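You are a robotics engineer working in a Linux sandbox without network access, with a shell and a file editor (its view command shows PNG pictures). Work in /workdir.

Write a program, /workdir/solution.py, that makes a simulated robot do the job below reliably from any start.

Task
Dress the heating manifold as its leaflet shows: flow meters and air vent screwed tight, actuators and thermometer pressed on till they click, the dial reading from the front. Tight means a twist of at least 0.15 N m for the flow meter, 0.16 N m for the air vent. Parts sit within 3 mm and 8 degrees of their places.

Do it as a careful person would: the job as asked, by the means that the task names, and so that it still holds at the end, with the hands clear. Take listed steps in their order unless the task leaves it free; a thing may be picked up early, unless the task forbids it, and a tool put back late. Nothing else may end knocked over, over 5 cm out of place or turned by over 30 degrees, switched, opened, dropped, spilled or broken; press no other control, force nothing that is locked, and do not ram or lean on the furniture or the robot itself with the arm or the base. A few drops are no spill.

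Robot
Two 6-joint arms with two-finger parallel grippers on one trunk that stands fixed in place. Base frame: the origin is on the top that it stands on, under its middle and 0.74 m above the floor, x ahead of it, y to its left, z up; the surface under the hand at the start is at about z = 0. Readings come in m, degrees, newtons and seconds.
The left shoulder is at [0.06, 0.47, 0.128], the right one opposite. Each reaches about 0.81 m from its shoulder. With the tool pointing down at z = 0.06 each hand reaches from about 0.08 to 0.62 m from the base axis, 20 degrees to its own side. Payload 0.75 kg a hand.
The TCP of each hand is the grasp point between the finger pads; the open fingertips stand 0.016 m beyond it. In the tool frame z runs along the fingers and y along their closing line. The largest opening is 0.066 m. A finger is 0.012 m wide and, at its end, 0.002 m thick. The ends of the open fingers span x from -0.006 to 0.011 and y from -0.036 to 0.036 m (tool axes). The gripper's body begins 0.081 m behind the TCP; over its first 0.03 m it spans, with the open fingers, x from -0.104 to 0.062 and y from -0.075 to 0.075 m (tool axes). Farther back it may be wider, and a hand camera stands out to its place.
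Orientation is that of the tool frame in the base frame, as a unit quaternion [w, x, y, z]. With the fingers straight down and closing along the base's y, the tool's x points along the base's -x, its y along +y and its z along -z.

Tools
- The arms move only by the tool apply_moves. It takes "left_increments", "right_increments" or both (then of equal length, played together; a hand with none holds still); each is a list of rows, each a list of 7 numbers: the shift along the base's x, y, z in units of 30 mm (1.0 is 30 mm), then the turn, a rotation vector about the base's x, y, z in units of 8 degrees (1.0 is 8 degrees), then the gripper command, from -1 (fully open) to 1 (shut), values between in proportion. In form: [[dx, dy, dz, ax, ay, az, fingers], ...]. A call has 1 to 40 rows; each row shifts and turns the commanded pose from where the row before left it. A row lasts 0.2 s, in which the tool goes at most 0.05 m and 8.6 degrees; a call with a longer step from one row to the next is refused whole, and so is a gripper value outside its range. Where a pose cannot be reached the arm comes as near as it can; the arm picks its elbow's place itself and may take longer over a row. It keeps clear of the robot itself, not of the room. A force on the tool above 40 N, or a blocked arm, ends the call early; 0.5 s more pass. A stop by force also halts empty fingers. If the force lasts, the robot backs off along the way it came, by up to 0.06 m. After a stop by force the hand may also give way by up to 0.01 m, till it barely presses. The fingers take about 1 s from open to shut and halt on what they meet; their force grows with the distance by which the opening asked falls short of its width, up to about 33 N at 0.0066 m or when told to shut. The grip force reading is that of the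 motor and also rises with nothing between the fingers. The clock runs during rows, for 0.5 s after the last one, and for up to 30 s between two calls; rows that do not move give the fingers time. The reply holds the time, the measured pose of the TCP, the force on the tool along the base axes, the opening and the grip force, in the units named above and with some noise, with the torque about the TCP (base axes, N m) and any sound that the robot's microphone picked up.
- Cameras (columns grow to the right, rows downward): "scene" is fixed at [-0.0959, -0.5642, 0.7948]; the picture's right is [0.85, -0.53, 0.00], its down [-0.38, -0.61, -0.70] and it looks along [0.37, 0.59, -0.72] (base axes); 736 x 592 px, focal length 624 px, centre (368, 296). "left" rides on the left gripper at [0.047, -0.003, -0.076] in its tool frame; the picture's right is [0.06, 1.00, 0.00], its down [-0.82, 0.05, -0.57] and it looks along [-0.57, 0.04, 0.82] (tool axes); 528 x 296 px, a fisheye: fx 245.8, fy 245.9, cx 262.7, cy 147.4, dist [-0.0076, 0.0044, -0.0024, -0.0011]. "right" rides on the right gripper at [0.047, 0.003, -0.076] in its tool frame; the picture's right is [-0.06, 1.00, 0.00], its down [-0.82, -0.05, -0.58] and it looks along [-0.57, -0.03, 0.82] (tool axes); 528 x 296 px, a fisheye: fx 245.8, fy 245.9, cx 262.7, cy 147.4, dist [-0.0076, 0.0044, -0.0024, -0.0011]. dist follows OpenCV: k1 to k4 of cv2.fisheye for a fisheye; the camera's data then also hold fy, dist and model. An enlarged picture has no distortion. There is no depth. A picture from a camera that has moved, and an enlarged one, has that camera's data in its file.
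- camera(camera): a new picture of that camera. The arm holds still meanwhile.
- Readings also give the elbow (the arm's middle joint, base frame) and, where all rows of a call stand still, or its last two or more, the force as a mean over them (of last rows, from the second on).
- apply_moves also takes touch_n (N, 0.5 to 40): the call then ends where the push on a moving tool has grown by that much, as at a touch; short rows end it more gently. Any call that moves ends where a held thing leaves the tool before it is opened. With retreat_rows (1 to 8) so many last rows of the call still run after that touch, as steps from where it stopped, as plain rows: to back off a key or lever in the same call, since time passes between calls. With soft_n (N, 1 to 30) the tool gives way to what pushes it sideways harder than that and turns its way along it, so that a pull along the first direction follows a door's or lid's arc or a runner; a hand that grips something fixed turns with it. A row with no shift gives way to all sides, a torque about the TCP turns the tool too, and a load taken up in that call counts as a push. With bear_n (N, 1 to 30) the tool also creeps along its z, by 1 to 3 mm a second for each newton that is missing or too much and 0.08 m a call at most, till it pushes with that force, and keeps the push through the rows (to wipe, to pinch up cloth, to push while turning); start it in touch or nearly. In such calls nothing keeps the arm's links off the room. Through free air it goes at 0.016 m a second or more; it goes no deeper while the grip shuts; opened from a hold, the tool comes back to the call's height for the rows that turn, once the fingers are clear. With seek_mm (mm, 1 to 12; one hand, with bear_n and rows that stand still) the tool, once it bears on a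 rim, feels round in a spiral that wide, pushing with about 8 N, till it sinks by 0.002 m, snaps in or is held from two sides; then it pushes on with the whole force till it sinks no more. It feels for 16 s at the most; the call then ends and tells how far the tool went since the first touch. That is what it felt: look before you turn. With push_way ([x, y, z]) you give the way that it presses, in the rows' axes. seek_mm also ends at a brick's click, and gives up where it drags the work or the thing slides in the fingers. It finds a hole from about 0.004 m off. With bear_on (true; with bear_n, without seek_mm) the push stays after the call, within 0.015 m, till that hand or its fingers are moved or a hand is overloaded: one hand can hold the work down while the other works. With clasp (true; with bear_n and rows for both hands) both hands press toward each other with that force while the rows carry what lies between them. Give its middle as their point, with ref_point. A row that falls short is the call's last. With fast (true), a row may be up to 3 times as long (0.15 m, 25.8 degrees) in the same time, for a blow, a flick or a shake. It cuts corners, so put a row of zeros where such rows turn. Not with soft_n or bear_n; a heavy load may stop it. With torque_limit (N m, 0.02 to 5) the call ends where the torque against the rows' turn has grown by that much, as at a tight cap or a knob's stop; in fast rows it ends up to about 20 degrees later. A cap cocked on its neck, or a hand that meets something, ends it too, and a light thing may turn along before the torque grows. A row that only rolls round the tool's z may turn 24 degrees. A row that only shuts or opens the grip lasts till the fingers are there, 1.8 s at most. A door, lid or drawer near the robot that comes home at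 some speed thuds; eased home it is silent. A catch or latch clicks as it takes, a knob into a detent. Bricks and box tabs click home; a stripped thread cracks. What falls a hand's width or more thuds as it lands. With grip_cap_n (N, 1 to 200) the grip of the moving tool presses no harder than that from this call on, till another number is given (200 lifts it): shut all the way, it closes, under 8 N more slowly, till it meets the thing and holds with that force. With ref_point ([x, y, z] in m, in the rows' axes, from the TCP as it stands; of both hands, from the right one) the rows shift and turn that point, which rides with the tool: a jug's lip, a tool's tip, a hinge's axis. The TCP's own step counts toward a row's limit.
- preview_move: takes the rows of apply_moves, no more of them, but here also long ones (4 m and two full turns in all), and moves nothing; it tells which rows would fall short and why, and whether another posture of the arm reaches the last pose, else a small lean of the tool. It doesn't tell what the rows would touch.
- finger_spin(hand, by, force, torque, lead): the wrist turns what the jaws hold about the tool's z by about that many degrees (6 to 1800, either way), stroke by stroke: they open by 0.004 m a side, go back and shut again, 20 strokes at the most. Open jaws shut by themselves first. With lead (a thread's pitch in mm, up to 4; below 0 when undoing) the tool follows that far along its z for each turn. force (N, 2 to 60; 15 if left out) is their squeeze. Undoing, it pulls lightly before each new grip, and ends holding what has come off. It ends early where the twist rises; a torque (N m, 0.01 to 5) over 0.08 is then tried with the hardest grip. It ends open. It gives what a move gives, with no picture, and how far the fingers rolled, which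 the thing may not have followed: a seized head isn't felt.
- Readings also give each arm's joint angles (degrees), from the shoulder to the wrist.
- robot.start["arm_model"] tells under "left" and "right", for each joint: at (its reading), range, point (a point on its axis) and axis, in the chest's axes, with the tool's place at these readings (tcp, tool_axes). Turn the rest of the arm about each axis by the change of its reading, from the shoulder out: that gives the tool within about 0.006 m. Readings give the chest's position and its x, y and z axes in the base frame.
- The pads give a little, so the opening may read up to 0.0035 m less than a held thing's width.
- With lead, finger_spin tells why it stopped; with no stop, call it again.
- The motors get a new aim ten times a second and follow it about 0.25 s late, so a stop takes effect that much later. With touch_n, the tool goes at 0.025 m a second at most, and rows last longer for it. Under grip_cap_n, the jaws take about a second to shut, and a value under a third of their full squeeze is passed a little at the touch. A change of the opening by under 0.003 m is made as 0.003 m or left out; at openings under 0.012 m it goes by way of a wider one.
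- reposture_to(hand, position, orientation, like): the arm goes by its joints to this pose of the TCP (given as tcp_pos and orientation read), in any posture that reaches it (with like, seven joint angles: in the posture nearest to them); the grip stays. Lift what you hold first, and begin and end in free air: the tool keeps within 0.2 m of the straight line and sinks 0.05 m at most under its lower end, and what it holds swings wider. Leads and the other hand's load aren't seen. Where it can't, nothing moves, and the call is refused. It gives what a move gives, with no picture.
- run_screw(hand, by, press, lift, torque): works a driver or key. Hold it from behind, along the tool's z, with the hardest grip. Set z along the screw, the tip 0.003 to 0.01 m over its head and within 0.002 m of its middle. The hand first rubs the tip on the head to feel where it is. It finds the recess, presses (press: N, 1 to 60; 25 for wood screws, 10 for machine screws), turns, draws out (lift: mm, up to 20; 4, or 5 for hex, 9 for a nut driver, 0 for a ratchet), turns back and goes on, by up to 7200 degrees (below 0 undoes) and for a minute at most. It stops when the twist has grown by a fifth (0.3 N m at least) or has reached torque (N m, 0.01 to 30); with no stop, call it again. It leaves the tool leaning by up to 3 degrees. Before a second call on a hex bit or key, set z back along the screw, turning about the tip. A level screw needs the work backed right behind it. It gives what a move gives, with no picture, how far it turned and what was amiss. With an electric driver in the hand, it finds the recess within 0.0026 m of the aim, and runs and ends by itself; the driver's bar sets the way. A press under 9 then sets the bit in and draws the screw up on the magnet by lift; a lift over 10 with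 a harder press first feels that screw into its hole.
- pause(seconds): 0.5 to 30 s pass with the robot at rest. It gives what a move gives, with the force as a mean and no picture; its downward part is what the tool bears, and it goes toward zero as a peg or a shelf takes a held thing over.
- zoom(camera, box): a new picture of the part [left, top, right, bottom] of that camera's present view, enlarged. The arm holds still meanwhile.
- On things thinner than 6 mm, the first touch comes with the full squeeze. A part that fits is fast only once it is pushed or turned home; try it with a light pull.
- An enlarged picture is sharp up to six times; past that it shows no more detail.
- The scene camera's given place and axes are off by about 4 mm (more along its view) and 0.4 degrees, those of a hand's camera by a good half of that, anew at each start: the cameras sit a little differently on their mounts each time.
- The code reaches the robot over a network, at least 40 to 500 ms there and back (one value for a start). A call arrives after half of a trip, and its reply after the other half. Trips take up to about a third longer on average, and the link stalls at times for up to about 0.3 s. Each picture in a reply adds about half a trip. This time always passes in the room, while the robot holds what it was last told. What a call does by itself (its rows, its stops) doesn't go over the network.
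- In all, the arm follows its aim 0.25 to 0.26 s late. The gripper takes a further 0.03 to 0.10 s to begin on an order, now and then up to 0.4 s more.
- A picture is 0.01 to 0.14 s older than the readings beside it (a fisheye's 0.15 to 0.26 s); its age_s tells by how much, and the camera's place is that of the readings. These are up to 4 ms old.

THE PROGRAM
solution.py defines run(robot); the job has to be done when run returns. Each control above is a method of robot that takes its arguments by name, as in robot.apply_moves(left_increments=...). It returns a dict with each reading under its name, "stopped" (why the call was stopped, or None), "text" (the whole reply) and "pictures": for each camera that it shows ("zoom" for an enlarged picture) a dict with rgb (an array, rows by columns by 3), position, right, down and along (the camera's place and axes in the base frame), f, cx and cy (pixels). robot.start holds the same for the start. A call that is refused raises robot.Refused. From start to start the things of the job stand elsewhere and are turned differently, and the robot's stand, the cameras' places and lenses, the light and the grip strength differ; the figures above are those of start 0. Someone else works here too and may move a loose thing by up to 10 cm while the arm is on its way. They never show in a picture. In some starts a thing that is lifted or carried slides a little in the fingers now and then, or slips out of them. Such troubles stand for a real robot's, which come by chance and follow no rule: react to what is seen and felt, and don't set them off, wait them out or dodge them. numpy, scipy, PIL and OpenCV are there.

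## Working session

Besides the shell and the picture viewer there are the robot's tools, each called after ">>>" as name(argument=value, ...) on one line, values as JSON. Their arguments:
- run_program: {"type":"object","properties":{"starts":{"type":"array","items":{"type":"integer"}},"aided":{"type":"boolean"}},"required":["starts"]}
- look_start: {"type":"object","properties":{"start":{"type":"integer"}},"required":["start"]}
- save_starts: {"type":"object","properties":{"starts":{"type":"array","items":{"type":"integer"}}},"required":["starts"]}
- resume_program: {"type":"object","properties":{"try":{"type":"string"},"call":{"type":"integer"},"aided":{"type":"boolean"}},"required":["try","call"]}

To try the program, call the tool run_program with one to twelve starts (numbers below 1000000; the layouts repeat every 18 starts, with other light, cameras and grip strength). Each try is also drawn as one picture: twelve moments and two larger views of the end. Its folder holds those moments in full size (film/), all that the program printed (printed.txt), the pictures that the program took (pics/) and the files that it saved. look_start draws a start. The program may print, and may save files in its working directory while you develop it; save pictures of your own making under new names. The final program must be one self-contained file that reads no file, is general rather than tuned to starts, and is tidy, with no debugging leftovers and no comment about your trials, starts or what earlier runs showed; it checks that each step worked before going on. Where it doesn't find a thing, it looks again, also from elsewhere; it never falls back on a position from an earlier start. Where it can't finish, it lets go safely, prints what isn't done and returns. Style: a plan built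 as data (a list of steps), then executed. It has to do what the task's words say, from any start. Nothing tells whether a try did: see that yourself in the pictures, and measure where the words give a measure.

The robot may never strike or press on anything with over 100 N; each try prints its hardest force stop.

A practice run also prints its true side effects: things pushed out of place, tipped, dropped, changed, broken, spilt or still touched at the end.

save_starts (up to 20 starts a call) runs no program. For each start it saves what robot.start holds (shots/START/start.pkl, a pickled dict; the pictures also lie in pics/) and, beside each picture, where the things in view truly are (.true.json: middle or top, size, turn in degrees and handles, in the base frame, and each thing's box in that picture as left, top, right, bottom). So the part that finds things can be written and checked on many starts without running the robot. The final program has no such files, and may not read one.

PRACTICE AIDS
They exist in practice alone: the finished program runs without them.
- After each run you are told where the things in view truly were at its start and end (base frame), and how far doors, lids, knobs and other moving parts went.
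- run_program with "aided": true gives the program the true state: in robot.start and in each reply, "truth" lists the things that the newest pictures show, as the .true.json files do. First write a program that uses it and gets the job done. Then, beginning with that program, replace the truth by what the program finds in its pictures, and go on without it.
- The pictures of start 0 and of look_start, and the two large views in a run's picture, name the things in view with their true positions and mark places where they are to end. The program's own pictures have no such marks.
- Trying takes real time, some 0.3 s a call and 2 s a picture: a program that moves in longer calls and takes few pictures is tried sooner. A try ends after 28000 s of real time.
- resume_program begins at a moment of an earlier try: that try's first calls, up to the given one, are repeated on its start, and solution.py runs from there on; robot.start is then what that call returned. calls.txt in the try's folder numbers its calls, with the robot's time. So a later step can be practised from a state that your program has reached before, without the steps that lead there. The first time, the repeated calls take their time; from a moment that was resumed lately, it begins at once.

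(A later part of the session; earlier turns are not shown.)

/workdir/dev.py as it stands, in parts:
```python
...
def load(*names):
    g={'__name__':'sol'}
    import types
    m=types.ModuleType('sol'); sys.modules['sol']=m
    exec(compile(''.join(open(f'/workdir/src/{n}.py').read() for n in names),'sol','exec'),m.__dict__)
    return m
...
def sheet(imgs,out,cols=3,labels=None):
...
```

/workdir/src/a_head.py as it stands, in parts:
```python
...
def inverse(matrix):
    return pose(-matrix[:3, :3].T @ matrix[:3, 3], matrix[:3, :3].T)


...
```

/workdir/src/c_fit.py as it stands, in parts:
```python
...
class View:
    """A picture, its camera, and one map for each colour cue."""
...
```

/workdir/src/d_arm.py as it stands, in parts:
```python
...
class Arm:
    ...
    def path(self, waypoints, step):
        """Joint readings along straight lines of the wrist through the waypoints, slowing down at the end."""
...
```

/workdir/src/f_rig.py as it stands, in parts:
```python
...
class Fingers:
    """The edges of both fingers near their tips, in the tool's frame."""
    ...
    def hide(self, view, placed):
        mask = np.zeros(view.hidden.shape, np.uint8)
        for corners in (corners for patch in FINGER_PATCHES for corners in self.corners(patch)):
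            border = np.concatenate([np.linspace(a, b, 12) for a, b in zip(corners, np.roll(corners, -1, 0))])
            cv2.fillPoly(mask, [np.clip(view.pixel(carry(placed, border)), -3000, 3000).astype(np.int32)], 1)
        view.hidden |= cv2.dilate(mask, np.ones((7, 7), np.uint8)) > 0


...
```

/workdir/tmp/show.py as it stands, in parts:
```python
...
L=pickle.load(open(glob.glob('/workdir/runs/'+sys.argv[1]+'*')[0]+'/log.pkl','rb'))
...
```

>>> run_program(starts=[0,1,3,4,7,9,13,14,16,17], aided=true)

```text
start 0: the program ran to its end; ended at 64 s after 39 calls; force stops 0; side effects: none; picture: runs/025_start0/film.png
truly, at the start (base frame, m): heating manifold middle [0.313, 0.009, 0.061], turned -18.0 degrees; adapter ring middle [0.292, 0.401, 0.017], turned -63.0 degrees; adapter ring middle [0.29, 0.229, 0.017], turned -40.0 degrees; adapter ring middle [0.193, 0.355, 0.015], turned -178.0 degrees; actuator middle [0.392, 0.392, 0.03], turned 131.0 degrees; actuator middle [0.387, 0.274, 0.036], turned -91.0 degrees; actuator middle [0.386, 0.199, 0.036], turned -91.0 degrees; flow meter middle [0.391, -0.231, 0.049], turned -91.0 degrees; flow meter middle [0.391, -0.291, 0.049], turned -91.0 degrees; flow meter middle [0.39, -0.351, 0.049], turned -91.0 degrees; air vent middle [0.281, -0.24, 0.046], turned -91.0 degrees; dial thermometer middle [0.28, -0.33, 0.03], turned -91.0 degrees; manifold kit board middle [0.344, -0.005, 0.017], turned -91.0 degrees; manifold leaflet middle [0.623, 0.086, 0.133], turned -90.0 degrees
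truly, at the end (base frame, m): heating manifold middle [0.313, 0.009, 0.061], turned -18.0 degrees; adapter ring middle [0.292, 0.401, 0.017], turned -63.0 degrees; adapter ring middle [0.29, 0.229, 0.017], turned -40.0 degrees; adapter ring middle [0.193, 0.355, 0.015], turned -178.0 degrees; actuator middle [0.392, 0.392, 0.03], turned 131.0 degrees; actuator middle [0.387, 0.274, 0.036], turned -91.0 degrees; actuator middle [0.386, 0.199, 0.036], turned -91.0 degrees; flow meter middle [0.391, -0.231, 0.049], turned -91.0 degrees; flow meter middle [0.391, -0.291, 0.049], turned -91.0 degrees; flow meter middle [0.39, -0.351, 0.049], turned -91.0 degrees; air vent middle [0.281, -0.24, 0.046], turned -91.0 degrees; dial thermometer middle [0.28, -0.33, 0.03], turned -91.0 degrees; wax tin middle [0.23, 0.635, 0.01], turned -90.0 degrees; yellow carton middle [0.265, 0.715, 0.009], turned -84.0 degrees; brown mailer right inner wall middle [0.103, 0.709, 0.002], turned to 0.0 degrees (shut 90.0, open 0.0); brown mailer right lid wing middle [0.276, 0.796, 0.002], turned to 0.0 degrees (shut 90.0, open 0.0)
truly, parts that move: brown mailer right inner wall turns from 90 (shut) to 0 (open) degrees: 0 at the start, 0 to 0 on the way, 0 at the end; brown mailer right lid wing turns from 90 (shut) to 0 (open) degrees: 0 at the start, 0 to 0 on the way, 0 at the end
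left [100.   87.7  71.   85.3] [-0.8  0.3 -0.1  2.3 -0.6  4. ] [-0.5 -1.2 -0.   0.2 -1.8  0.2]
right [100.   87.3  90.6  87.5] [ 0.7  0.3 -0.1 -1.2 -0.2 -1.5] [-0.1 -0.3  0.  -2.   1.2 -0.2]

start 1: the program ran to its end; ended at 65 s after 39 calls; force stops 0; side effects: none; picture: runs/025_start1/film.png
truly, at the start (base frame, m): heating manifold middle [0.313, -0.027, 0.061], turned -91.0 degrees; adapter ring middle [0.213, 0.326, 0.017], turned -137.0 degrees; adapter ring middle [0.284, 0.333, 0.017], turned -107.0 degrees; adapter ring middle [0.192, 0.259, 0.017], turned 103.0 degrees; actuator middle [0.379, 0.391, 0.03], turned -151.0 degrees; actuator middle [0.378, 0.252, 0.036], turned -91.0 degrees; actuator middle [0.377, 0.177, 0.036], turned -91.0 degrees; flow meter middle [0.38, -0.253, 0.049], turned -91.0 degrees; flow meter middle [0.379, -0.313, 0.049], turned -91.0 degrees; flow meter middle [0.378, -0.373, 0.049], turned -91.0 degrees; air vent middle [0.269, -0.261, 0.046], turned -91.0 degrees; dial thermometer middle [0.268, -0.351, 0.03], turned -91.0 degrees; manifold kit board middle [0.333, -0.027, 0.017], turned -91.0 degrees; manifold leaflet middle [0.651, -0.055, 0.133], turned -89.0 degrees
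truly, at the end (base frame, m): heating manifold middle [0.313, -0.027, 0.061], turned -91.0 degrees; adapter ring middle [0.213, 0.326, 0.017], turned -137.0 degrees; adapter ring middle [0.284, 0.333, 0.017], turned -107.0 degrees; adapter ring middle [0.192, 0.259, 0.017], turned 103.0 degrees; actuator middle [0.379, 0.391, 0.03], turned -151.0 degrees; actuator middle [0.378, 0.252, 0.036], turned -91.0 degrees; actuator middle [0.377, 0.177, 0.036], turned -91.0 degrees; flow meter middle [0.38, -0.253, 0.049], turned -91.0 degrees; flow meter middle [0.379, -0.313, 0.049], turned -91.0 degrees; flow meter middle [0.378, -0.373, 0.049], turned -91.0 degrees; air vent middle [0.269, -0.261, 0.046], turned -91.0 degrees; dial thermometer middle [0.268, -0.351, 0.03], turned -91.0 degrees; wax tin middle [0.23, 0.635, 0.01], turned -90.0 degrees; yellow carton middle [0.265, 0.715, 0.009], turned -84.0 degrees; brown mailer right inner wall middle [0.103, 0.709, 0.002], turned to 0.0 degrees (shut 90.0, open 0.0); brown mailer right lid wing middle [0.276, 0.796, 0.002], turned to 0.0 degrees (shut 90.0, open 0.0)
truly, parts that move: brown mailer right inner wall turns from 90 (shut) to 0 (open) degrees: 0 at the start, 0 to 0 on the way, 0 at the end; brown mailer right lid wing turns from 90 (shut) to 0 (open) degrees: 0 at the start, 0 to 0 on the way, 0 at the end
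left [100.   87.6  94.1  86.3] [-0.7  0.3  0.1  1.7 -1.4 -0.7] [-1.5 -0.2 -0.5 -1.8  1.  -1.1]
right [100.   82.7  77.9  86.6] [ 0.2  0.4 -0.4 -1.2  1.  -0.2] [-0.2  0.4  0.7  1.1  1.8  3.9]

start 3: the program ran to its end; ended at 68 s after 39 calls; force stops 0; side effects: none; picture: runs/025_start3/film.png
truly, at the start (base frame, m): heating manifold middle [0.326, 0.037, 0.061], turned 0.0 degrees; adapter ring middle [0.274, 0.194, 0.017], turned 131.0 degrees; adapter ring middle [0.303, 0.349, 0.017], turned -78.0 degrees; adapter ring middle [0.043, 0.195, 0.008], turned -91.0 degrees; actuator middle [0.389, 0.389, 0.03], turned 92.0 degrees; actuator middle [0.371, 0.267, 0.03], turned 37.0 degrees; actuator middle [0.393, 0.185, 0.03], turned -82.0 degrees; flow meter middle [0.395, -0.23, 0.049], turned -90.0 degrees; flow meter middle [0.395, -0.29, 0.049], turned -90.0 degrees; flow meter middle [0.395, -0.35, 0.049], turned -90.0 degrees; air vent middle [0.285, -0.24, 0.046], turned -90.0 degrees; dial thermometer middle [0.285, -0.33, 0.03], turned -90.0 degrees; manifold kit board middle [0.345, -0.005, 0.017], turned -90.0 degrees; manifold leaflet middle [0.618, 0.048, 0.133], turned -92.0 degrees
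truly, at the end (base frame, m): heating manifold middle [0.326, 0.037, 0.061], turned 0.0 degrees; adapter ring middle [0.274, 0.194, 0.017], turned 131.0 degrees; adapter ring middle [0.303, 0.349, 0.017], turned -78.0 degrees; adapter ring middle [0.043, 0.195, 0.008], turned -91.0 degrees; actuator middle [0.389, 0.389, 0.03], turned 92.0 degrees; actuator middle [0.371, 0.267, 0.03], turned 37.0 degrees; actuator middle [0.393, 0.185, 0.03], turned -82.0 degrees; flow meter middle [0.395, -0.23, 0.049], turned -90.0 degrees; flow meter middle [0.395, -0.29, 0.049], turned -90.0 degrees; flow meter middle [0.395, -0.35, 0.049], turned -90.0 degrees; air vent middle [0.285, -0.24, 0.046], turned -90.0 degrees; dial thermometer middle [0.285, -0.33, 0.03], turned -90.0 degrees; wax tin middle [0.23, 0.635, 0.01], turned -90.0 degrees; yellow carton middle [0.265, 0.715, 0.009], turned -84.0 degrees; brown mailer right inner wall middle [0.103, 0.709, 0.002], turned to 0.0 degrees (shut 90.0, open 0.0); brown mailer right lid wing middle [0.276, 0.796, 0.002], turned to 0.0 degrees (shut 90.0, open 0.0)
truly, parts that move: brown mailer right inner wall turns from 90 (shut) to 0 (open) degrees: 0 at the start, 0 to 0 on the way, 0 at the end; brown mailer right lid wing turns from 90 (shut) to 0 (open) degrees: 0 at the start, 0 to 0 on the way, 0 at the end
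left [100.   84.3  76.2  74.3] [-0.6  0.1  0.3  2.8  0.3  0.3] [ 1.1 -2.7 -0.2 -0.3 -0.8  3.7]
right [100.   85.   90.4  84.1] [-0.5  0.  -0.1  2.2 -0.9  4.6] [-1.9 -2.6 -0.6 -0.5  0.1  1. ]

start 4: the program ran to its end; ended at 72 s after 39 calls; force stops 0; side effects: none; picture: runs/025_start4/film.png
truly, at the start (base frame, m): heating manifold middle [0.321, -0.01, 0.061], turned -91.0 degrees; adapter ring middle [0.226, 0.363, 0.017], turned 140.0 degrees; adapter ring middle [0.196, 0.068, 0.017], turned -139.0 degrees; adapter ring middle [0.212, 0.241, 0.017], turned 46.0 degrees; actuator middle [0.396, 0.403, 0.03], turned 156.0 degrees; actuator middle [0.38, 0.259, 0.03], turned 180.0 degrees; actuator middle [0.384, 0.194, 0.036], turned -91.0 degrees; flow meter middle [0.387, -0.236, 0.049], turned -91.0 degrees; flow meter middle [0.386, -0.296, 0.049], turned -91.0 degrees; flow meter middle [0.386, -0.356, 0.049], turned -91.0 degrees; air vent middle [0.277, -0.244, 0.046], turned -91.0 degrees; dial thermometer middle [0.276, -0.334, 0.03], turned -91.0 degrees; manifold kit board middle [0.341, -0.01, 0.017], turned -91.0 degrees; manifold leaflet middle [0.643, 0.085, 0.133], turned -92.0 degrees
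truly, at the end (base frame, m): heating manifold middle [0.321, -0.01, 0.061], turned -91.0 degrees; adapter ring middle [0.226, 0.363, 0.017], turned 140.0 degrees; adapter ring middle [0.196, 0.068, 0.017], turned -139.0 degrees; adapter ring middle [0.212, 0.241, 0.017], turned 46.0 degrees; actuator middle [0.396, 0.403, 0.03], turned 156.0 degrees; actuator middle [0.38, 0.259, 0.03], turned 180.0 degrees; actuator middle [0.384, 0.194, 0.036], turned -91.0 degrees; flow meter middle [0.387, -0.236, 0.049], turned -91.0 degrees; flow meter middle [0.386, -0.296, 0.049], turned -91.0 degrees; flow meter middle [0.386, -0.356, 0.049], turned -91.0 degrees; air vent middle [0.277, -0.244, 0.046], turned -91.0 degrees; dial thermometer middle [0.276, -0.334, 0.03], turned -91.0 degrees; wax tin middle [0.23, 0.635, 0.01], turned -90.0 degrees; yellow carton middle [0.265, 0.715, 0.009], turned -84.0 degrees; brown mailer right inner wall middle [0.103, 0.709, 0.002], turned to 0.0 degrees (shut 90.0, open 0.0); brown mailer right lid wing middle [0.276, 0.796, 0.002], turned to 0.0 degrees (shut 90.0, open 0.0)
truly, parts that move: brown mailer right inner wall turns from 90 (shut) to 0 (open) degrees: 0 at the start, 0 to 0 on the way, 0 at the end; brown mailer right lid wing turns from 90 (shut) to 0 (open) degrees: 0 at the start, 0 to 0 on the way, 0 at the end
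left [100.   85.2  91.   85.7] [ 0.9  0.1 -0.2 -1.5  1.2  0. ] [ 2.1  0.5  0.6  1.2 -0.2 -0.2]
right [100.   81.7  79.5  86.1] [ 1.1  0.2 -0.3 -2.3 -1.3 -2. ] [-1.2 -0.7 -0.   0.3 -3.2  4.6]

start 7: the program ran to its end; ended at 65 s after 39 calls; force stops 0; side effects: none; picture: runs/025_start7/film.png
truly, at the start (base frame, m): heating manifold middle [0.335, -0.02, 0.061], turned -103.0 degrees; adapter ring middle [0.07, 0.253, 0.008], turned 125.0 degrees; adapter ring middle [0.24, 0.262, 0.017], turned -167.0 degrees; adapter ring middle [0.232, 0.423, 0.014], turned -163.0 degrees; actuator middle [0.373, 0.388, 0.03], turned 164.0 degrees; actuator middle [0.385, 0.275, 0.036], turned -90.0 degrees; actuator middle [0.385, 0.2, 0.036], turned -90.0 degrees; flow meter middle [0.395, -0.23, 0.049], turned -90.0 degrees; flow meter middle [0.395, -0.29, 0.049], turned -90.0 degrees; flow meter middle [0.395, -0.35, 0.049], turned -90.0 degrees; air vent middle [0.285, -0.24, 0.046], turned -90.0 degrees; dial thermometer middle [0.304, -0.334, 0.03], turned -152.0 degrees; manifold kit board middle [0.345, -0.005, 0.017], turned -90.0 degrees; manifold leaflet middle [0.628, -0.108, 0.133], turned -90.0 degrees
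truly, at the end (base frame, m): heating manifold middle [0.335, -0.02, 0.061], turned -103.0 degrees; adapter ring middle [0.07, 0.253, 0.008], turned 125.0 degrees; adapter ring middle [0.24, 0.262, 0.017], turned -167.0 degrees; adapter ring middle [0.232, 0.423, 0.014], turned -163.0 degrees; actuator middle [0.373, 0.388, 0.03], turned 164.0 degrees; actuator middle [0.385, 0.275, 0.036], turned -90.0 degrees; actuator middle [0.385, 0.2, 0.036], turned -90.0 degrees; flow meter middle [0.395, -0.23, 0.049], turned -90.0 degrees; flow meter middle [0.395, -0.29, 0.049], turned -90.0 degrees; flow meter middle [0.395, -0.35, 0.049], turned -90.0 degrees; air vent middle [0.285, -0.24, 0.046], turned -90.0 degrees; dial thermometer middle [0.304, -0.334, 0.03], turned -152.0 degrees; wax tin middle [0.23, 0.635, 0.01], turned -90.0 degrees; yellow carton middle [0.265, 0.715, 0.009], turned -84.0 degrees; brown mailer right inner wall middle [0.103, 0.709, 0.002], turned to 0.0 degrees (shut 90.0, open 0.0); brown mailer right lid wing middle [0.276, 0.796, 0.002], turned to 0.0 degrees (shut 90.0, open 0.0)
truly, parts that move: brown mailer right inner wall turns from 90 (shut) to 0 (open) degrees: 0 at the start, 0 to 0 on the way, 0 at the end; brown mailer right lid wing turns from 90 (shut) to 0 (open) degrees: 0 at the start, 0 to 0 on the way, 0 at the end
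left [100.   88.8  91.4  87.7] [ 0.4  0.1 -0.  -0.3  0.9  3.1] [ 0.6 -0.1  0.3  2.3 -0.3  4.2]
right [100.   86.6  85.7  83.5] [ 1.3  0.2 -0.3 -1.7 -1.6 -1.3] [-1.1 -2.2 -0.1 -0.1  1.3  2. ]

start 9: the program ran to its end; ended at 66 s after 39 calls; force stops 0; side effects: none; picture: runs/025_start9/film.png
truly, at the start (base frame, m): heating manifold middle [0.31, -0.045, 0.061], turned -171.0 degrees; adapter ring middle [0.253, 0.398, 0.014], turned -23.0 degrees; adapter ring middle [0.229, 0.323, 0.017], turned 8.0 degrees; adapter ring middle [0.255, 0.259, 0.017], turned 45.0 degrees; actuator middle [0.366, 0.324, 0.03], turned 15.0 degrees; actuator middle [0.376, 0.25, 0.036], turned -90.0 degrees; actuator middle [0.376, 0.175, 0.036], turned -90.0 degrees; flow meter middle [0.383, -0.255, 0.049], turned -90.0 degrees; flow meter middle [0.383, -0.315, 0.049], turned -90.0 degrees; flow meter middle [0.383, -0.375, 0.049], turned -90.0 degrees; air vent middle [0.273, -0.264, 0.046], turned -90.0 degrees; dial thermometer middle [0.273, -0.354, 0.03], turned -90.0 degrees; manifold kit board middle [0.335, -0.029, 0.017], turned -90.0 degrees; manifold leaflet middle [0.645, -0.078, 0.133], turned -87.0 degrees
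truly, at the end (base frame, m): heating manifold middle [0.31, -0.045, 0.061], turned -171.0 degrees; adapter ring middle [0.253, 0.398, 0.014], turned -23.0 degrees; adapter ring middle [0.229, 0.323, 0.017], turned 8.0 degrees; adapter ring middle [0.255, 0.259, 0.017], turned 45.0 degrees; actuator middle [0.366, 0.324, 0.03], turned 15.0 degrees; actuator middle [0.376, 0.25, 0.036], turned -90.0 degrees; actuator middle [0.376, 0.175, 0.036], turned -90.0 degrees; flow meter middle [0.383, -0.255, 0.049], turned -90.0 degrees; flow meter middle [0.383, -0.315, 0.049], turned -90.0 degrees; flow meter middle [0.383, -0.375, 0.049], turned -90.0 degrees; air vent middle [0.273, -0.264, 0.046], turned -90.0 degrees; dial thermometer middle [0.273, -0.354, 0.03], turned -90.0 degrees; wax tin middle [0.23, 0.635, 0.01], turned -90.0 degrees; yellow carton middle [0.265, 0.715, 0.009], turned -84.0 degrees; brown mailer right inner wall middle [0.103, 0.709, 0.002], turned to 0.0 degrees (shut 90.0, open 0.0); brown mailer right lid wing middle [0.276, 0.796, 0.002], turned to 0.0 degrees (shut 90.0, open 0.0)
truly, parts that move: brown mailer right inner wall turns from 90 (shut) to 0 (open) degrees: 0 at the start, 0 to 0 on the way, 0 at the end; brown mailer right lid wing turns from 90 (shut) to 0 (open) degrees: 0 at the start, 0 to 0 on the way, 0 at the end
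left [100.   89.1  86.9  92.5] [-1.5  0.3  0.1  3.5 -1.8 -1.2] [-2.8 -0.1 -0.8  1.3 -1.8  1.5]
right [100.   88.7  89.7  83.2] [ 0.6  0.3  0.2 -2.4  0.5 -1.2] [ 1.2  2.5 -0.1  4.7 -0.8 -1.8]

start 13: the program ran to its end; ended at 66 s after 39 calls; force stops 0; side effects: none; picture: runs/025_start13/film.png
truly, at the start (base frame, m): heating manifold middle [0.331, -0.023, 0.061], turned -178.0 degrees; adapter ring middle [0.113, 0.194, 0.008], turned 178.0 degrees; adapter ring middle [0.191, 0.13, 0.015], turned 108.0 degrees; adapter ring middle [0.253, 0.292, 0.017], turned 147.0 degrees; actuator middle [0.376, 0.363, 0.03], turned 97.0 degrees; actuator middle [0.376, 0.295, 0.03], turned -99.0 degrees; actuator middle [0.395, 0.189, 0.03], turned -95.0 degrees; flow meter middle [0.395, -0.23, 0.049], turned -90.0 degrees; flow meter middle [0.395, -0.29, 0.049], turned -90.0 degrees; flow meter middle [0.395, -0.35, 0.049], turned -90.0 degrees; air vent middle [0.285, -0.24, 0.046], turned -90.0 degrees; dial thermometer middle [0.285, -0.33, 0.03], turned -90.0 degrees; manifold kit board middle [0.345, -0.005, 0.017], turned -90.0 degrees; manifold leaflet middle [0.65, 0.026, 0.133], turned -93.0 degrees
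truly, at the end (base frame, m): heating manifold middle [0.331, -0.023, 0.061], turned -178.0 degrees; adapter ring middle [0.113, 0.194, 0.008], turned 178.0 degrees; adapter ring middle [0.191, 0.13, 0.015], turned 108.0 degrees; adapter ring middle [0.253, 0.292, 0.017], turned 147.0 degrees; actuator middle [0.376, 0.363, 0.03], turned 97.0 degrees; actuator middle [0.376, 0.295, 0.03], turned -99.0 degrees; actuator middle [0.395, 0.189, 0.03], turned -95.0 degrees; flow meter middle [0.395, -0.23, 0.049], turned -90.0 degrees; flow meter middle [0.395, -0.29, 0.049], turned -90.0 degrees; flow meter middle [0.395, -0.35, 0.049], turned -90.0 degrees; air vent middle [0.285, -0.24, 0.046], turned -90.0 degrees; dial thermometer middle [0.285, -0.33, 0.03], turned -90.0 degrees; wax tin middle [0.23, 0.635, 0.01], turned -90.0 degrees; yellow carton middle [0.265, 0.715, 0.009], turned -84.0 degrees; brown mailer right inner wall middle [0.103, 0.709, 0.002], turned to 0.0 degrees (shut 90.0, open 0.0); brown mailer right lid wing middle [0.276, 0.796, 0.002], turned to 0.0 degrees (shut 90.0, open 0.0)
truly, parts that move: brown mailer right inner wall turns from 90 (shut) to 0 (open) degrees: 0 at the start, 0 to 0 on the way, 0 at the end; brown mailer right lid wing turns from 90 (shut) to 0 (open) degrees: 0 at the start, 0 to 0 on the way, 0 at the end
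left [100.   84.7  83.4  92.2] [ 0.5  0.5 -0.3  0.5  2.3 -2.8] [ 2.  -0.3  0.9 -0.1 -0.4 -3. ]
right [100.   90.4  90.6  83.9] [-1.4  0.1 -0.1  3.   2.1 -3.3] [ 3.3 -0.8  0.8 -2.2  1.4 -0.9]

start 14: the program ran to its end; ended at 65 s after 39 calls; force stops 0; side effects: none; picture: runs/025_start14/film.png
truly, at the start (base frame, m): heating manifold middle [0.311, -0.017, 0.061], turned -89.0 degrees; adapter ring middle [0.198, 0.228, 0.017], turned 37.0 degrees; adapter ring middle [0.227, 0.296, 0.017], turned -108.0 degrees; adapter ring middle [0.269, 0.236, 0.017], turned -84.0 degrees; actuator middle [0.38, 0.373, 0.03], turned 53.0 degrees; actuator middle [0.369, 0.263, 0.036], turned -89.0 degrees; actuator middle [0.369, 0.188, 0.036], turned -89.0 degrees; flow meter middle [0.383, -0.242, 0.049], turned -89.0 degrees; flow meter middle [0.384, -0.302, 0.049], turned -89.0 degrees; flow meter middle [0.384, -0.362, 0.049], turned -89.0 degrees; air vent middle [0.273, -0.253, 0.046], turned -89.0 degrees; dial thermometer middle [0.274, -0.343, 0.03], turned -89.0 degrees; manifold kit board middle [0.331, -0.017, 0.017], turned -89.0 degrees; manifold leaflet middle [0.623, 0.041, 0.133], turned -95.0 degrees
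truly, at the end (base frame, m): heating manifold middle [0.311, -0.017, 0.061], turned -89.0 degrees; adapter ring middle [0.198, 0.228, 0.017], turned 37.0 degrees; adapter ring middle [0.227, 0.296, 0.017], turned -108.0 degrees; adapter ring middle [0.269, 0.236, 0.017], turned -84.0 degrees; actuator middle [0.38, 0.373, 0.03], turned 53.0 degrees; actuator middle [0.369, 0.263, 0.036], turned -89.0 degrees; actuator middle [0.369, 0.188, 0.036], turned -89.0 degrees; flow meter middle [0.383, -0.242, 0.049], turned -89.0 degrees; flow meter middle [0.384, -0.302, 0.049], turned -89.0 degrees; flow meter middle [0.384, -0.362, 0.049], turned -89.0 degrees; air vent middle [0.273, -0.253, 0.046], turned -89.0 degrees; dial thermometer middle [0.274, -0.343, 0.03], turned -89.0 degrees; wax tin middle [0.23, 0.635, 0.01], turned -90.0 degrees; yellow carton middle [0.265, 0.715, 0.009], turned -84.0 degrees; brown mailer right inner wall middle [0.103, 0.709, 0.002], turned to 0.0 degrees (shut 90.0, open 0.0); brown mailer right lid wing middle [0.276, 0.796, 0.002], turned to 0.0 degrees (shut 90.0, open 0.0)
truly, parts that move: brown mailer right inner wall turns from 90 (shut) to 0 (open) degrees: 0 at the start, 0 to 0 on the way, 0 at the end; brown mailer right lid wing turns from 90 (shut) to 0 (open) degrees: 0 at the start, 0 to 0 on the way, 0 at the end
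left [100.   84.7  89.2  82.5] [ 0.5  0.2 -0.1 -0.5  0.4 -5.4] [-1.1  0.2  0.2 -0.3  2.4  4.3]
right [100.   87.2  73.2  88.6] [-1.3  0.2 -0.2  2.1  2.1  2.4] [ 3.2 -0.   0.8  1.4  0.8  0.5]

start 16: the program ran to its end; ended at 75 s after 39 calls; force stops 0; side effects: none; picture: runs/025_start16/film.png
truly, at the start (base frame, m): heating manifold middle [0.317, -0.045, 0.061], turned 10.0 degrees; adapter ring middle [0.247, 0.192, 0.017], turned -7.0 degrees; adapter ring middle [0.246, 0.107, 0.017], turned 166.0 degrees; adapter ring middle [0.178, 0.121, 0.012], turned 62.0 degrees; actuator middle [0.385, 0.35, 0.036], turned -90.0 degrees; actuator middle [0.365, 0.237, 0.03], turned -166.0 degrees; actuator middle [0.364, 0.116, 0.03], turned -152.0 degrees; flow meter middle [0.395, -0.23, 0.049], turned -90.0 degrees; flow meter middle [0.395, -0.29, 0.049], turned -90.0 degrees; flow meter middle [0.395, -0.35, 0.049], turned -90.0 degrees; air vent middle [0.285, -0.24, 0.046], turned -90.0 degrees; dial thermometer middle [0.285, -0.311, 0.03], turned -134.0 degrees; manifold kit board middle [0.345, -0.005, 0.017], turned -90.0 degrees; manifold leaflet middle [0.654, 0.006, 0.133], turned -89.0 degrees
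truly, at the end (base frame, m): heating manifold middle [0.317, -0.045, 0.061], turned 10.0 degrees; adapter ring middle [0.247, 0.192, 0.017], turned -7.0 degrees; adapter ring middle [0.246, 0.107, 0.017], turned 166.0 degrees; adapter ring middle [0.178, 0.121, 0.012], turned 62.0 degrees; actuator middle [0.385, 0.35, 0.036], turned -90.0 degrees; actuator middle [0.365, 0.237, 0.03], turned -166.0 degrees; actuator middle [0.364, 0.116, 0.03], turned -152.0 degrees; flow meter middle [0.395, -0.23, 0.049], turned -90.0 degrees; flow meter middle [0.395, -0.29, 0.049], turned -90.0 degrees; flow meter middle [0.395, -0.35, 0.049], turned -90.0 degrees; air vent middle [0.285, -0.24, 0.046], turned -90.0 degrees; dial thermometer middle [0.285, -0.311, 0.03], turned -134.0 degrees; wax tin middle [0.23, 0.635, 0.01], turned -90.0 degrees; yellow carton middle [0.265, 0.715, 0.009], turned -84.0 degrees; brown mailer right inner wall middle [0.103, 0.709, 0.002], turned to 0.0 degrees (shut 90.0, open 0.0); brown mailer right wall top middle [0.103, 0.742, 0.002], turned to 0.0 degrees (shut 90.0, open 0.0)
truly, parts that move: brown mailer right inner wall turns from 90 (shut) to 0 (open) degrees: 0 at the start, 0 to 0 on the way, 0 at the end; brown mailer right wall top turns from 90 (shut) to 0 (open) degrees: 0 at the start, 0 to 0 on the way, 0 at the end
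left [100.   89.   78.7  86.5] [ 0.5 -0.3 -0.4 -2.4 -1.2 -0.8] [-2.6  3.5 -0.6 -0.8 -1.7 -2.5]
right [100.   86.6  91.1  80.7] [-0.8 -0.   0.1  0.7  1.8  2.3] [ 3.8  0.3  0.3  0.6  2.4 -1.4]

start 17: the program ran to its end; ended at 76 s after 39 calls; force stops 0; side effects: none; picture: runs/025_start17/film.png
truly, at the start (base frame, m): heating manifold middle [0.325, -0.005, 0.061], turned -90.0 degrees; adapter ring middle [0.066, 0.311, 0.008], turned -78.0 degrees; adapter ring middle [0.239, 0.411, 0.017], turned 97.0 degrees; adapter ring middle [0.191, 0.113, 0.015], turned -27.0 degrees; actuator middle [0.393, 0.404, 0.03], turned -172.0 degrees; actuator middle [0.395, 0.306, 0.03], turned -82.0 degrees; actuator middle [0.375, 0.213, 0.03], turned 140.0 degrees; flow meter middle [0.395, -0.23, 0.049], turned -90.0 degrees; flow meter middle [0.395, -0.29, 0.049], turned -90.0 degrees; flow meter middle [0.395, -0.35, 0.049], turned -90.0 degrees; air vent middle [0.285, -0.24, 0.046], turned -90.0 degrees; dial thermometer middle [0.267, -0.321, 0.03], turned -132.0 degrees; manifold kit board middle [0.345, -0.005, 0.017], turned -90.0 degrees; manifold leaflet middle [0.639, 0.077, 0.133], turned -91.0 degrees
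truly, at the end (base frame, m): heating manifold middle [0.325, -0.005, 0.061], turned -90.0 degrees; adapter ring middle [0.066, 0.311, 0.008], turned -78.0 degrees; adapter ring middle [0.239, 0.411, 0.017], turned 97.0 degrees; adapter ring middle [0.191, 0.113, 0.015], turned -27.0 degrees; actuator middle [0.393, 0.404, 0.03], turned -172.0 degrees; actuator middle [0.395, 0.306, 0.03], turned -82.0 degrees; actuator middle [0.375, 0.213, 0.03], turned 140.0 degrees; flow meter middle [0.395, -0.23, 0.049], turned -90.0 degrees; flow meter middle [0.395, -0.29, 0.049], turned -90.0 degrees; flow meter middle [0.395, -0.35, 0.049], turned -90.0 degrees; air vent middle [0.285, -0.24, 0.046], turned -90.0 degrees; dial thermometer middle [0.267, -0.321, 0.03], turned -132.0 degrees; wax tin middle [0.23, 0.635, 0.01], turned -90.0 degrees; yellow carton middle [0.265, 0.715, 0.009], turned -84.0 degrees; brown mailer right inner wall middle [0.103, 0.709, 0.002], turned to 0.0 degrees (shut 90.0, open 0.0); brown mailer right lid wing middle [0.276, 0.796, 0.002], turned to 0.0 degrees (shut 90.0, open 0.0)
truly, parts that move: brown mailer right inner wall turns from 90 (shut) to 0 (open) degrees: 0 at the start, 0 to 0 on the way, 0 at the end; brown mailer right lid wing turns from 90 (shut) to 0 (open) degrees: 0 at the start, 0 to 0 on the way, 0 at the end
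left [97.7 85.5 88.5 85. ] [ 0.1  0.2 -0.1 -0.5 -0.2  3.3] [-0.1  1.  -0.   1.   2.   2.8]
right [100.   88.2  84.2  86.5] [-0.9  0.1 -0.1  2.6  0.1 -2. ] [-0.9 -1.7  0.1 -3.1  1.6  0.9]
```

```bash
cd /workdir && cat tmp/show.py && python3 - <<'E'
from dev import *
for d in sorted(glob.glob('runs/0*')):
    if not os.path.exists(d+'/log.pkl') or d>='runs/025': continue
    try: L=pickle.load(open(d+'/log.pkl','rb'))
    except Exception as e: print(d,e); continue
    if not isinstance(L,dict): continue
    print(d,[(i,e.get('tag')) for i,e in enumerate(L['log']) if e['call']=='zoom' and e.get('tag')][:60])
E
```

```text
import sys; sys.path.insert(0,'/workdir')
from dev import *
L=pickle.load(open(glob.glob('/workdir/runs/'+sys.argv[1]+'*')[0]+'/log.pkl','rb'))
sel=eval('lambda e,i:'+sys.argv[2]); sc=float(sys.argv[3]); ims=[];lab=[]
for i,e in enumerate(L['log']):
    if e['call'] in('zoom','camera') and sel(e,i):
        im=list(e['r']['pictures'].values())[0]['rgb']; ims.append(cv2.resize(im,None,fx=sc,fy=sc,interpolation=cv2.INTER_AREA)); lab.append(f"{i} {e['tag']}")
sheet(ims,'/workdir/tmp/a.png',int(sys.argv[4]),lab)
runs/009_start12 [(5, ('cal', 'left')), (9, ('cal', 'left')), (13, ('cal', 'left')), (17, ('cal', 'left')), (21, ('cal', 'left')), (25, ('cal', 'left')), (29, ('cal', 'left')), (33, ('cal', 'left')), (37, ('cal', 'left')), (41, ('cal', 'left')), (45, ('cal', 'left')), (49, ('cal', 'left')), (53, ('cal', 'left')), (58, ('fing', 'left')), (61, ('fing', 'left')), (64, ('fing', 'left')), (67, ('fing', 'left')), (70, ('fing', 'left')), (75, ('cal', 'right')), (79, ('cal', 'right')), (83, ('cal', 'right')), (87, ('cal', 'right')), (91, ('cal', 'right')), (95, ('cal', 'right')), (99, ('cal', 'right')), (103, ('cal', 'right')), (107, ('cal', 'right')), (111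, ('cal', 'right')), (115, ('cal', 'right')), (119, ('cal', 'right')), (123, ('cal', 'right')), (128, ('fing', 'right')), (131, ('fing', 'right')), (134, ('fing', 'right')), (137, ('fing', 'right')), (140, ('fing', 'right'))]
runs/009_start9 [(5, ('cal', 'left')), (9, ('cal', 'left')), (13, ('cal', 'left')), (17, ('cal', 'left')), (21, ('cal', 'left')), (25, ('cal', 'left')), (29, ('cal', 'left')), (33, ('cal', 'left')), (37, ('cal', 'left')), (41, ('cal', 'left')), (45, ('cal', 'left')), (49, ('cal', 'left')), (53, ('cal', 'left')), (58, ('fing', 'left')), (61, ('fing', 'left')), (64, ('fing', 'left')), (67, ('fing', 'left')), (70, ('fing', 'left')), (75, ('cal', 'right')), (79, ('cal', 'right')), (83, ('cal', 'right')), (87, ('cal', 'right')), (91, ('cal', 'right')), (95, ('cal', 'right')), (99, ('cal', 'right')), (103, ('cal', 'right')), (107, ('cal', 'right')), (111, ('cal', 'right')), (115, ('cal', 'right')), (119, ('cal', 'right')), (123, ('cal', 'right')), (128, ('fing', 'right')), (131, ('fing', 'right')), (134, ('fing', 'right')), (137, ('fing', 'right')), (140, ('fing', 'right'))]
runs/010_start12 []
runs/011_start12 [(24, 'air vent'), (30, 'air vent'), (32, 'air vent'), (35, 'air vent'), (41, 'air vent'), (44, 'air vent'), (61, 'dial thermometer'), (67, 'dial thermometer'), (69, 'dial thermometer'), (72, 'dial thermometer'), (78, 'dial thermometer'), (81, 'dial thermometer'), (98, 'actuator'), (103, 'actuator'), (105, 'actuator'), (108, 'actuator'), (114, 'actuator'), (117, 'actuator'), (134, 'adapter ring'), (140, 'adapter ring'), (142, 'adapter ring'), (145, 'adapter ring'), (151, 'adapter ring'), (154, 'adapter ring')]
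runs/012_start12 [(24, 'flow meter'), (28, 'flow meter'), (30, 'flow meter'), (33, 'flow meter'), (39, 'flow meter'), (45, 'flow meter'), (49, 'flow meter'), (51, 'flow meter'), (53, 'flow meter'), (55, 'flow meter'), (57, 'flow meter'), (59, 'flow meter')]
runs/013_start12 []
runs/014_start12 []
runs/015_start0 [(17, '90 0.066'), (20, '90 0.03'), (27, '180 0.066'), (33, '270 0.066'), (37, '315 0.04')]
runs/016_start5 []
runs/017_start5 []
runs/018_start12 [(15, 'flow meter'), (20, 'flow meter'), (22, 'flow meter'), (25, 'flow meter'), (27, 'flow meter'), (31, 'flow meter'), (330, 'flow meter'), (333, 'air vent'), (338, 'air vent'), (340, 'air vent'), (343, 'air vent'), (349, 'air vent'), (355, 'air vent'), (654, 'air vent')]
runs/019_start12 [(1, 'air vent'), (232, 'air vent'), (241, 'flow meter'), (439, 'flow meter')]
runs/020_start8 [(24, 'adapter ring'), (30, 'adapter ring'), (32, 'adapter ring'), (35, 'adapter ring'), (41, 'adapter ring'), (44, 'adapter ring'), (53, 'adapter ring'), (57, 'adapter ring'), (63, 'adapter ring'), (66, 'adapter ring'), (75, 'actuator'), (77, 'actuator'), (79, 'actuator'), (82, 'actuator'), (85, 'actuator'), (88, 'actuator'), (96, 'actuator'), (103, 'actuator'), (111, 'dial thermometer'), (113, 'dial thermometer'), (115, 'dial thermometer'), (118, 'dial thermometer'), (121, 'dial thermometer'), (126, 'dial thermometer'), (137, 'dial thermometer'), (144, 'dial thermometer')]
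runs/021_start8 []
runs/022_start8 [(7, 'actuator'), (10, 'actuator'), (12, 'actuator'), (15, 'actuator'), (21, 'actuator'), (24, 'actuator'), (43, 'actuator')]
runs/023_start8 [(6, 'actuator'), (9, 'actuator'), (11, 'actuator'), (14, 'actuator'), (20, 'actuator'), (26, 'actuator'), (43, 'actuator')]
```

```bash
cd /workdir && cat > tmp/logs.py <<'E'
import sys; sys.path.insert(0,'/workdir')
from dev import *
_c={}
def log(d):
    if d not in _c: _c[d]=pickle.load(open(sorted(glob.glob('/workdir/runs/'+d+'*'))[0]+'/log.pkl','rb'))
    return _c[d]
def rgb(d,i): return list(log(d)['log'][i]['r']['pictures'].values())[0]['rgb']
def view(m,d,i):
    e=log(d)['log'][i]; v=m.View(list(e['r']['pictures'].values())[0]); c=e['kw']['camera']
    if c!='scene':
        s=e['state'][c]; v.pose=s['camera']; m.Fingers(s['width']).hide(v,m.inverse(s['camera'])@s['tool'])
    return v
def tr(d,i):
    return log(d)['log'][i]['r'].get('truth',[])
E
python3 - <<'E'
import sys; sys.path.insert(0,'tmp')
from logs import *
S=[('012',28),('011',30),('011',67),('011',103),('011',140),('012',39),('018',349),('020',126),('023',20),('020',44),('018',330),('018',654),('020',144),('023',43),('020',57)]
sheet([cv2.resize(rgb(*s),None,fx=0.72,fy=0.72,interpolation=cv2.INTER_AREA) for s in S],'tmp/a.png',5,S)
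E
```

```text
(no output)
```

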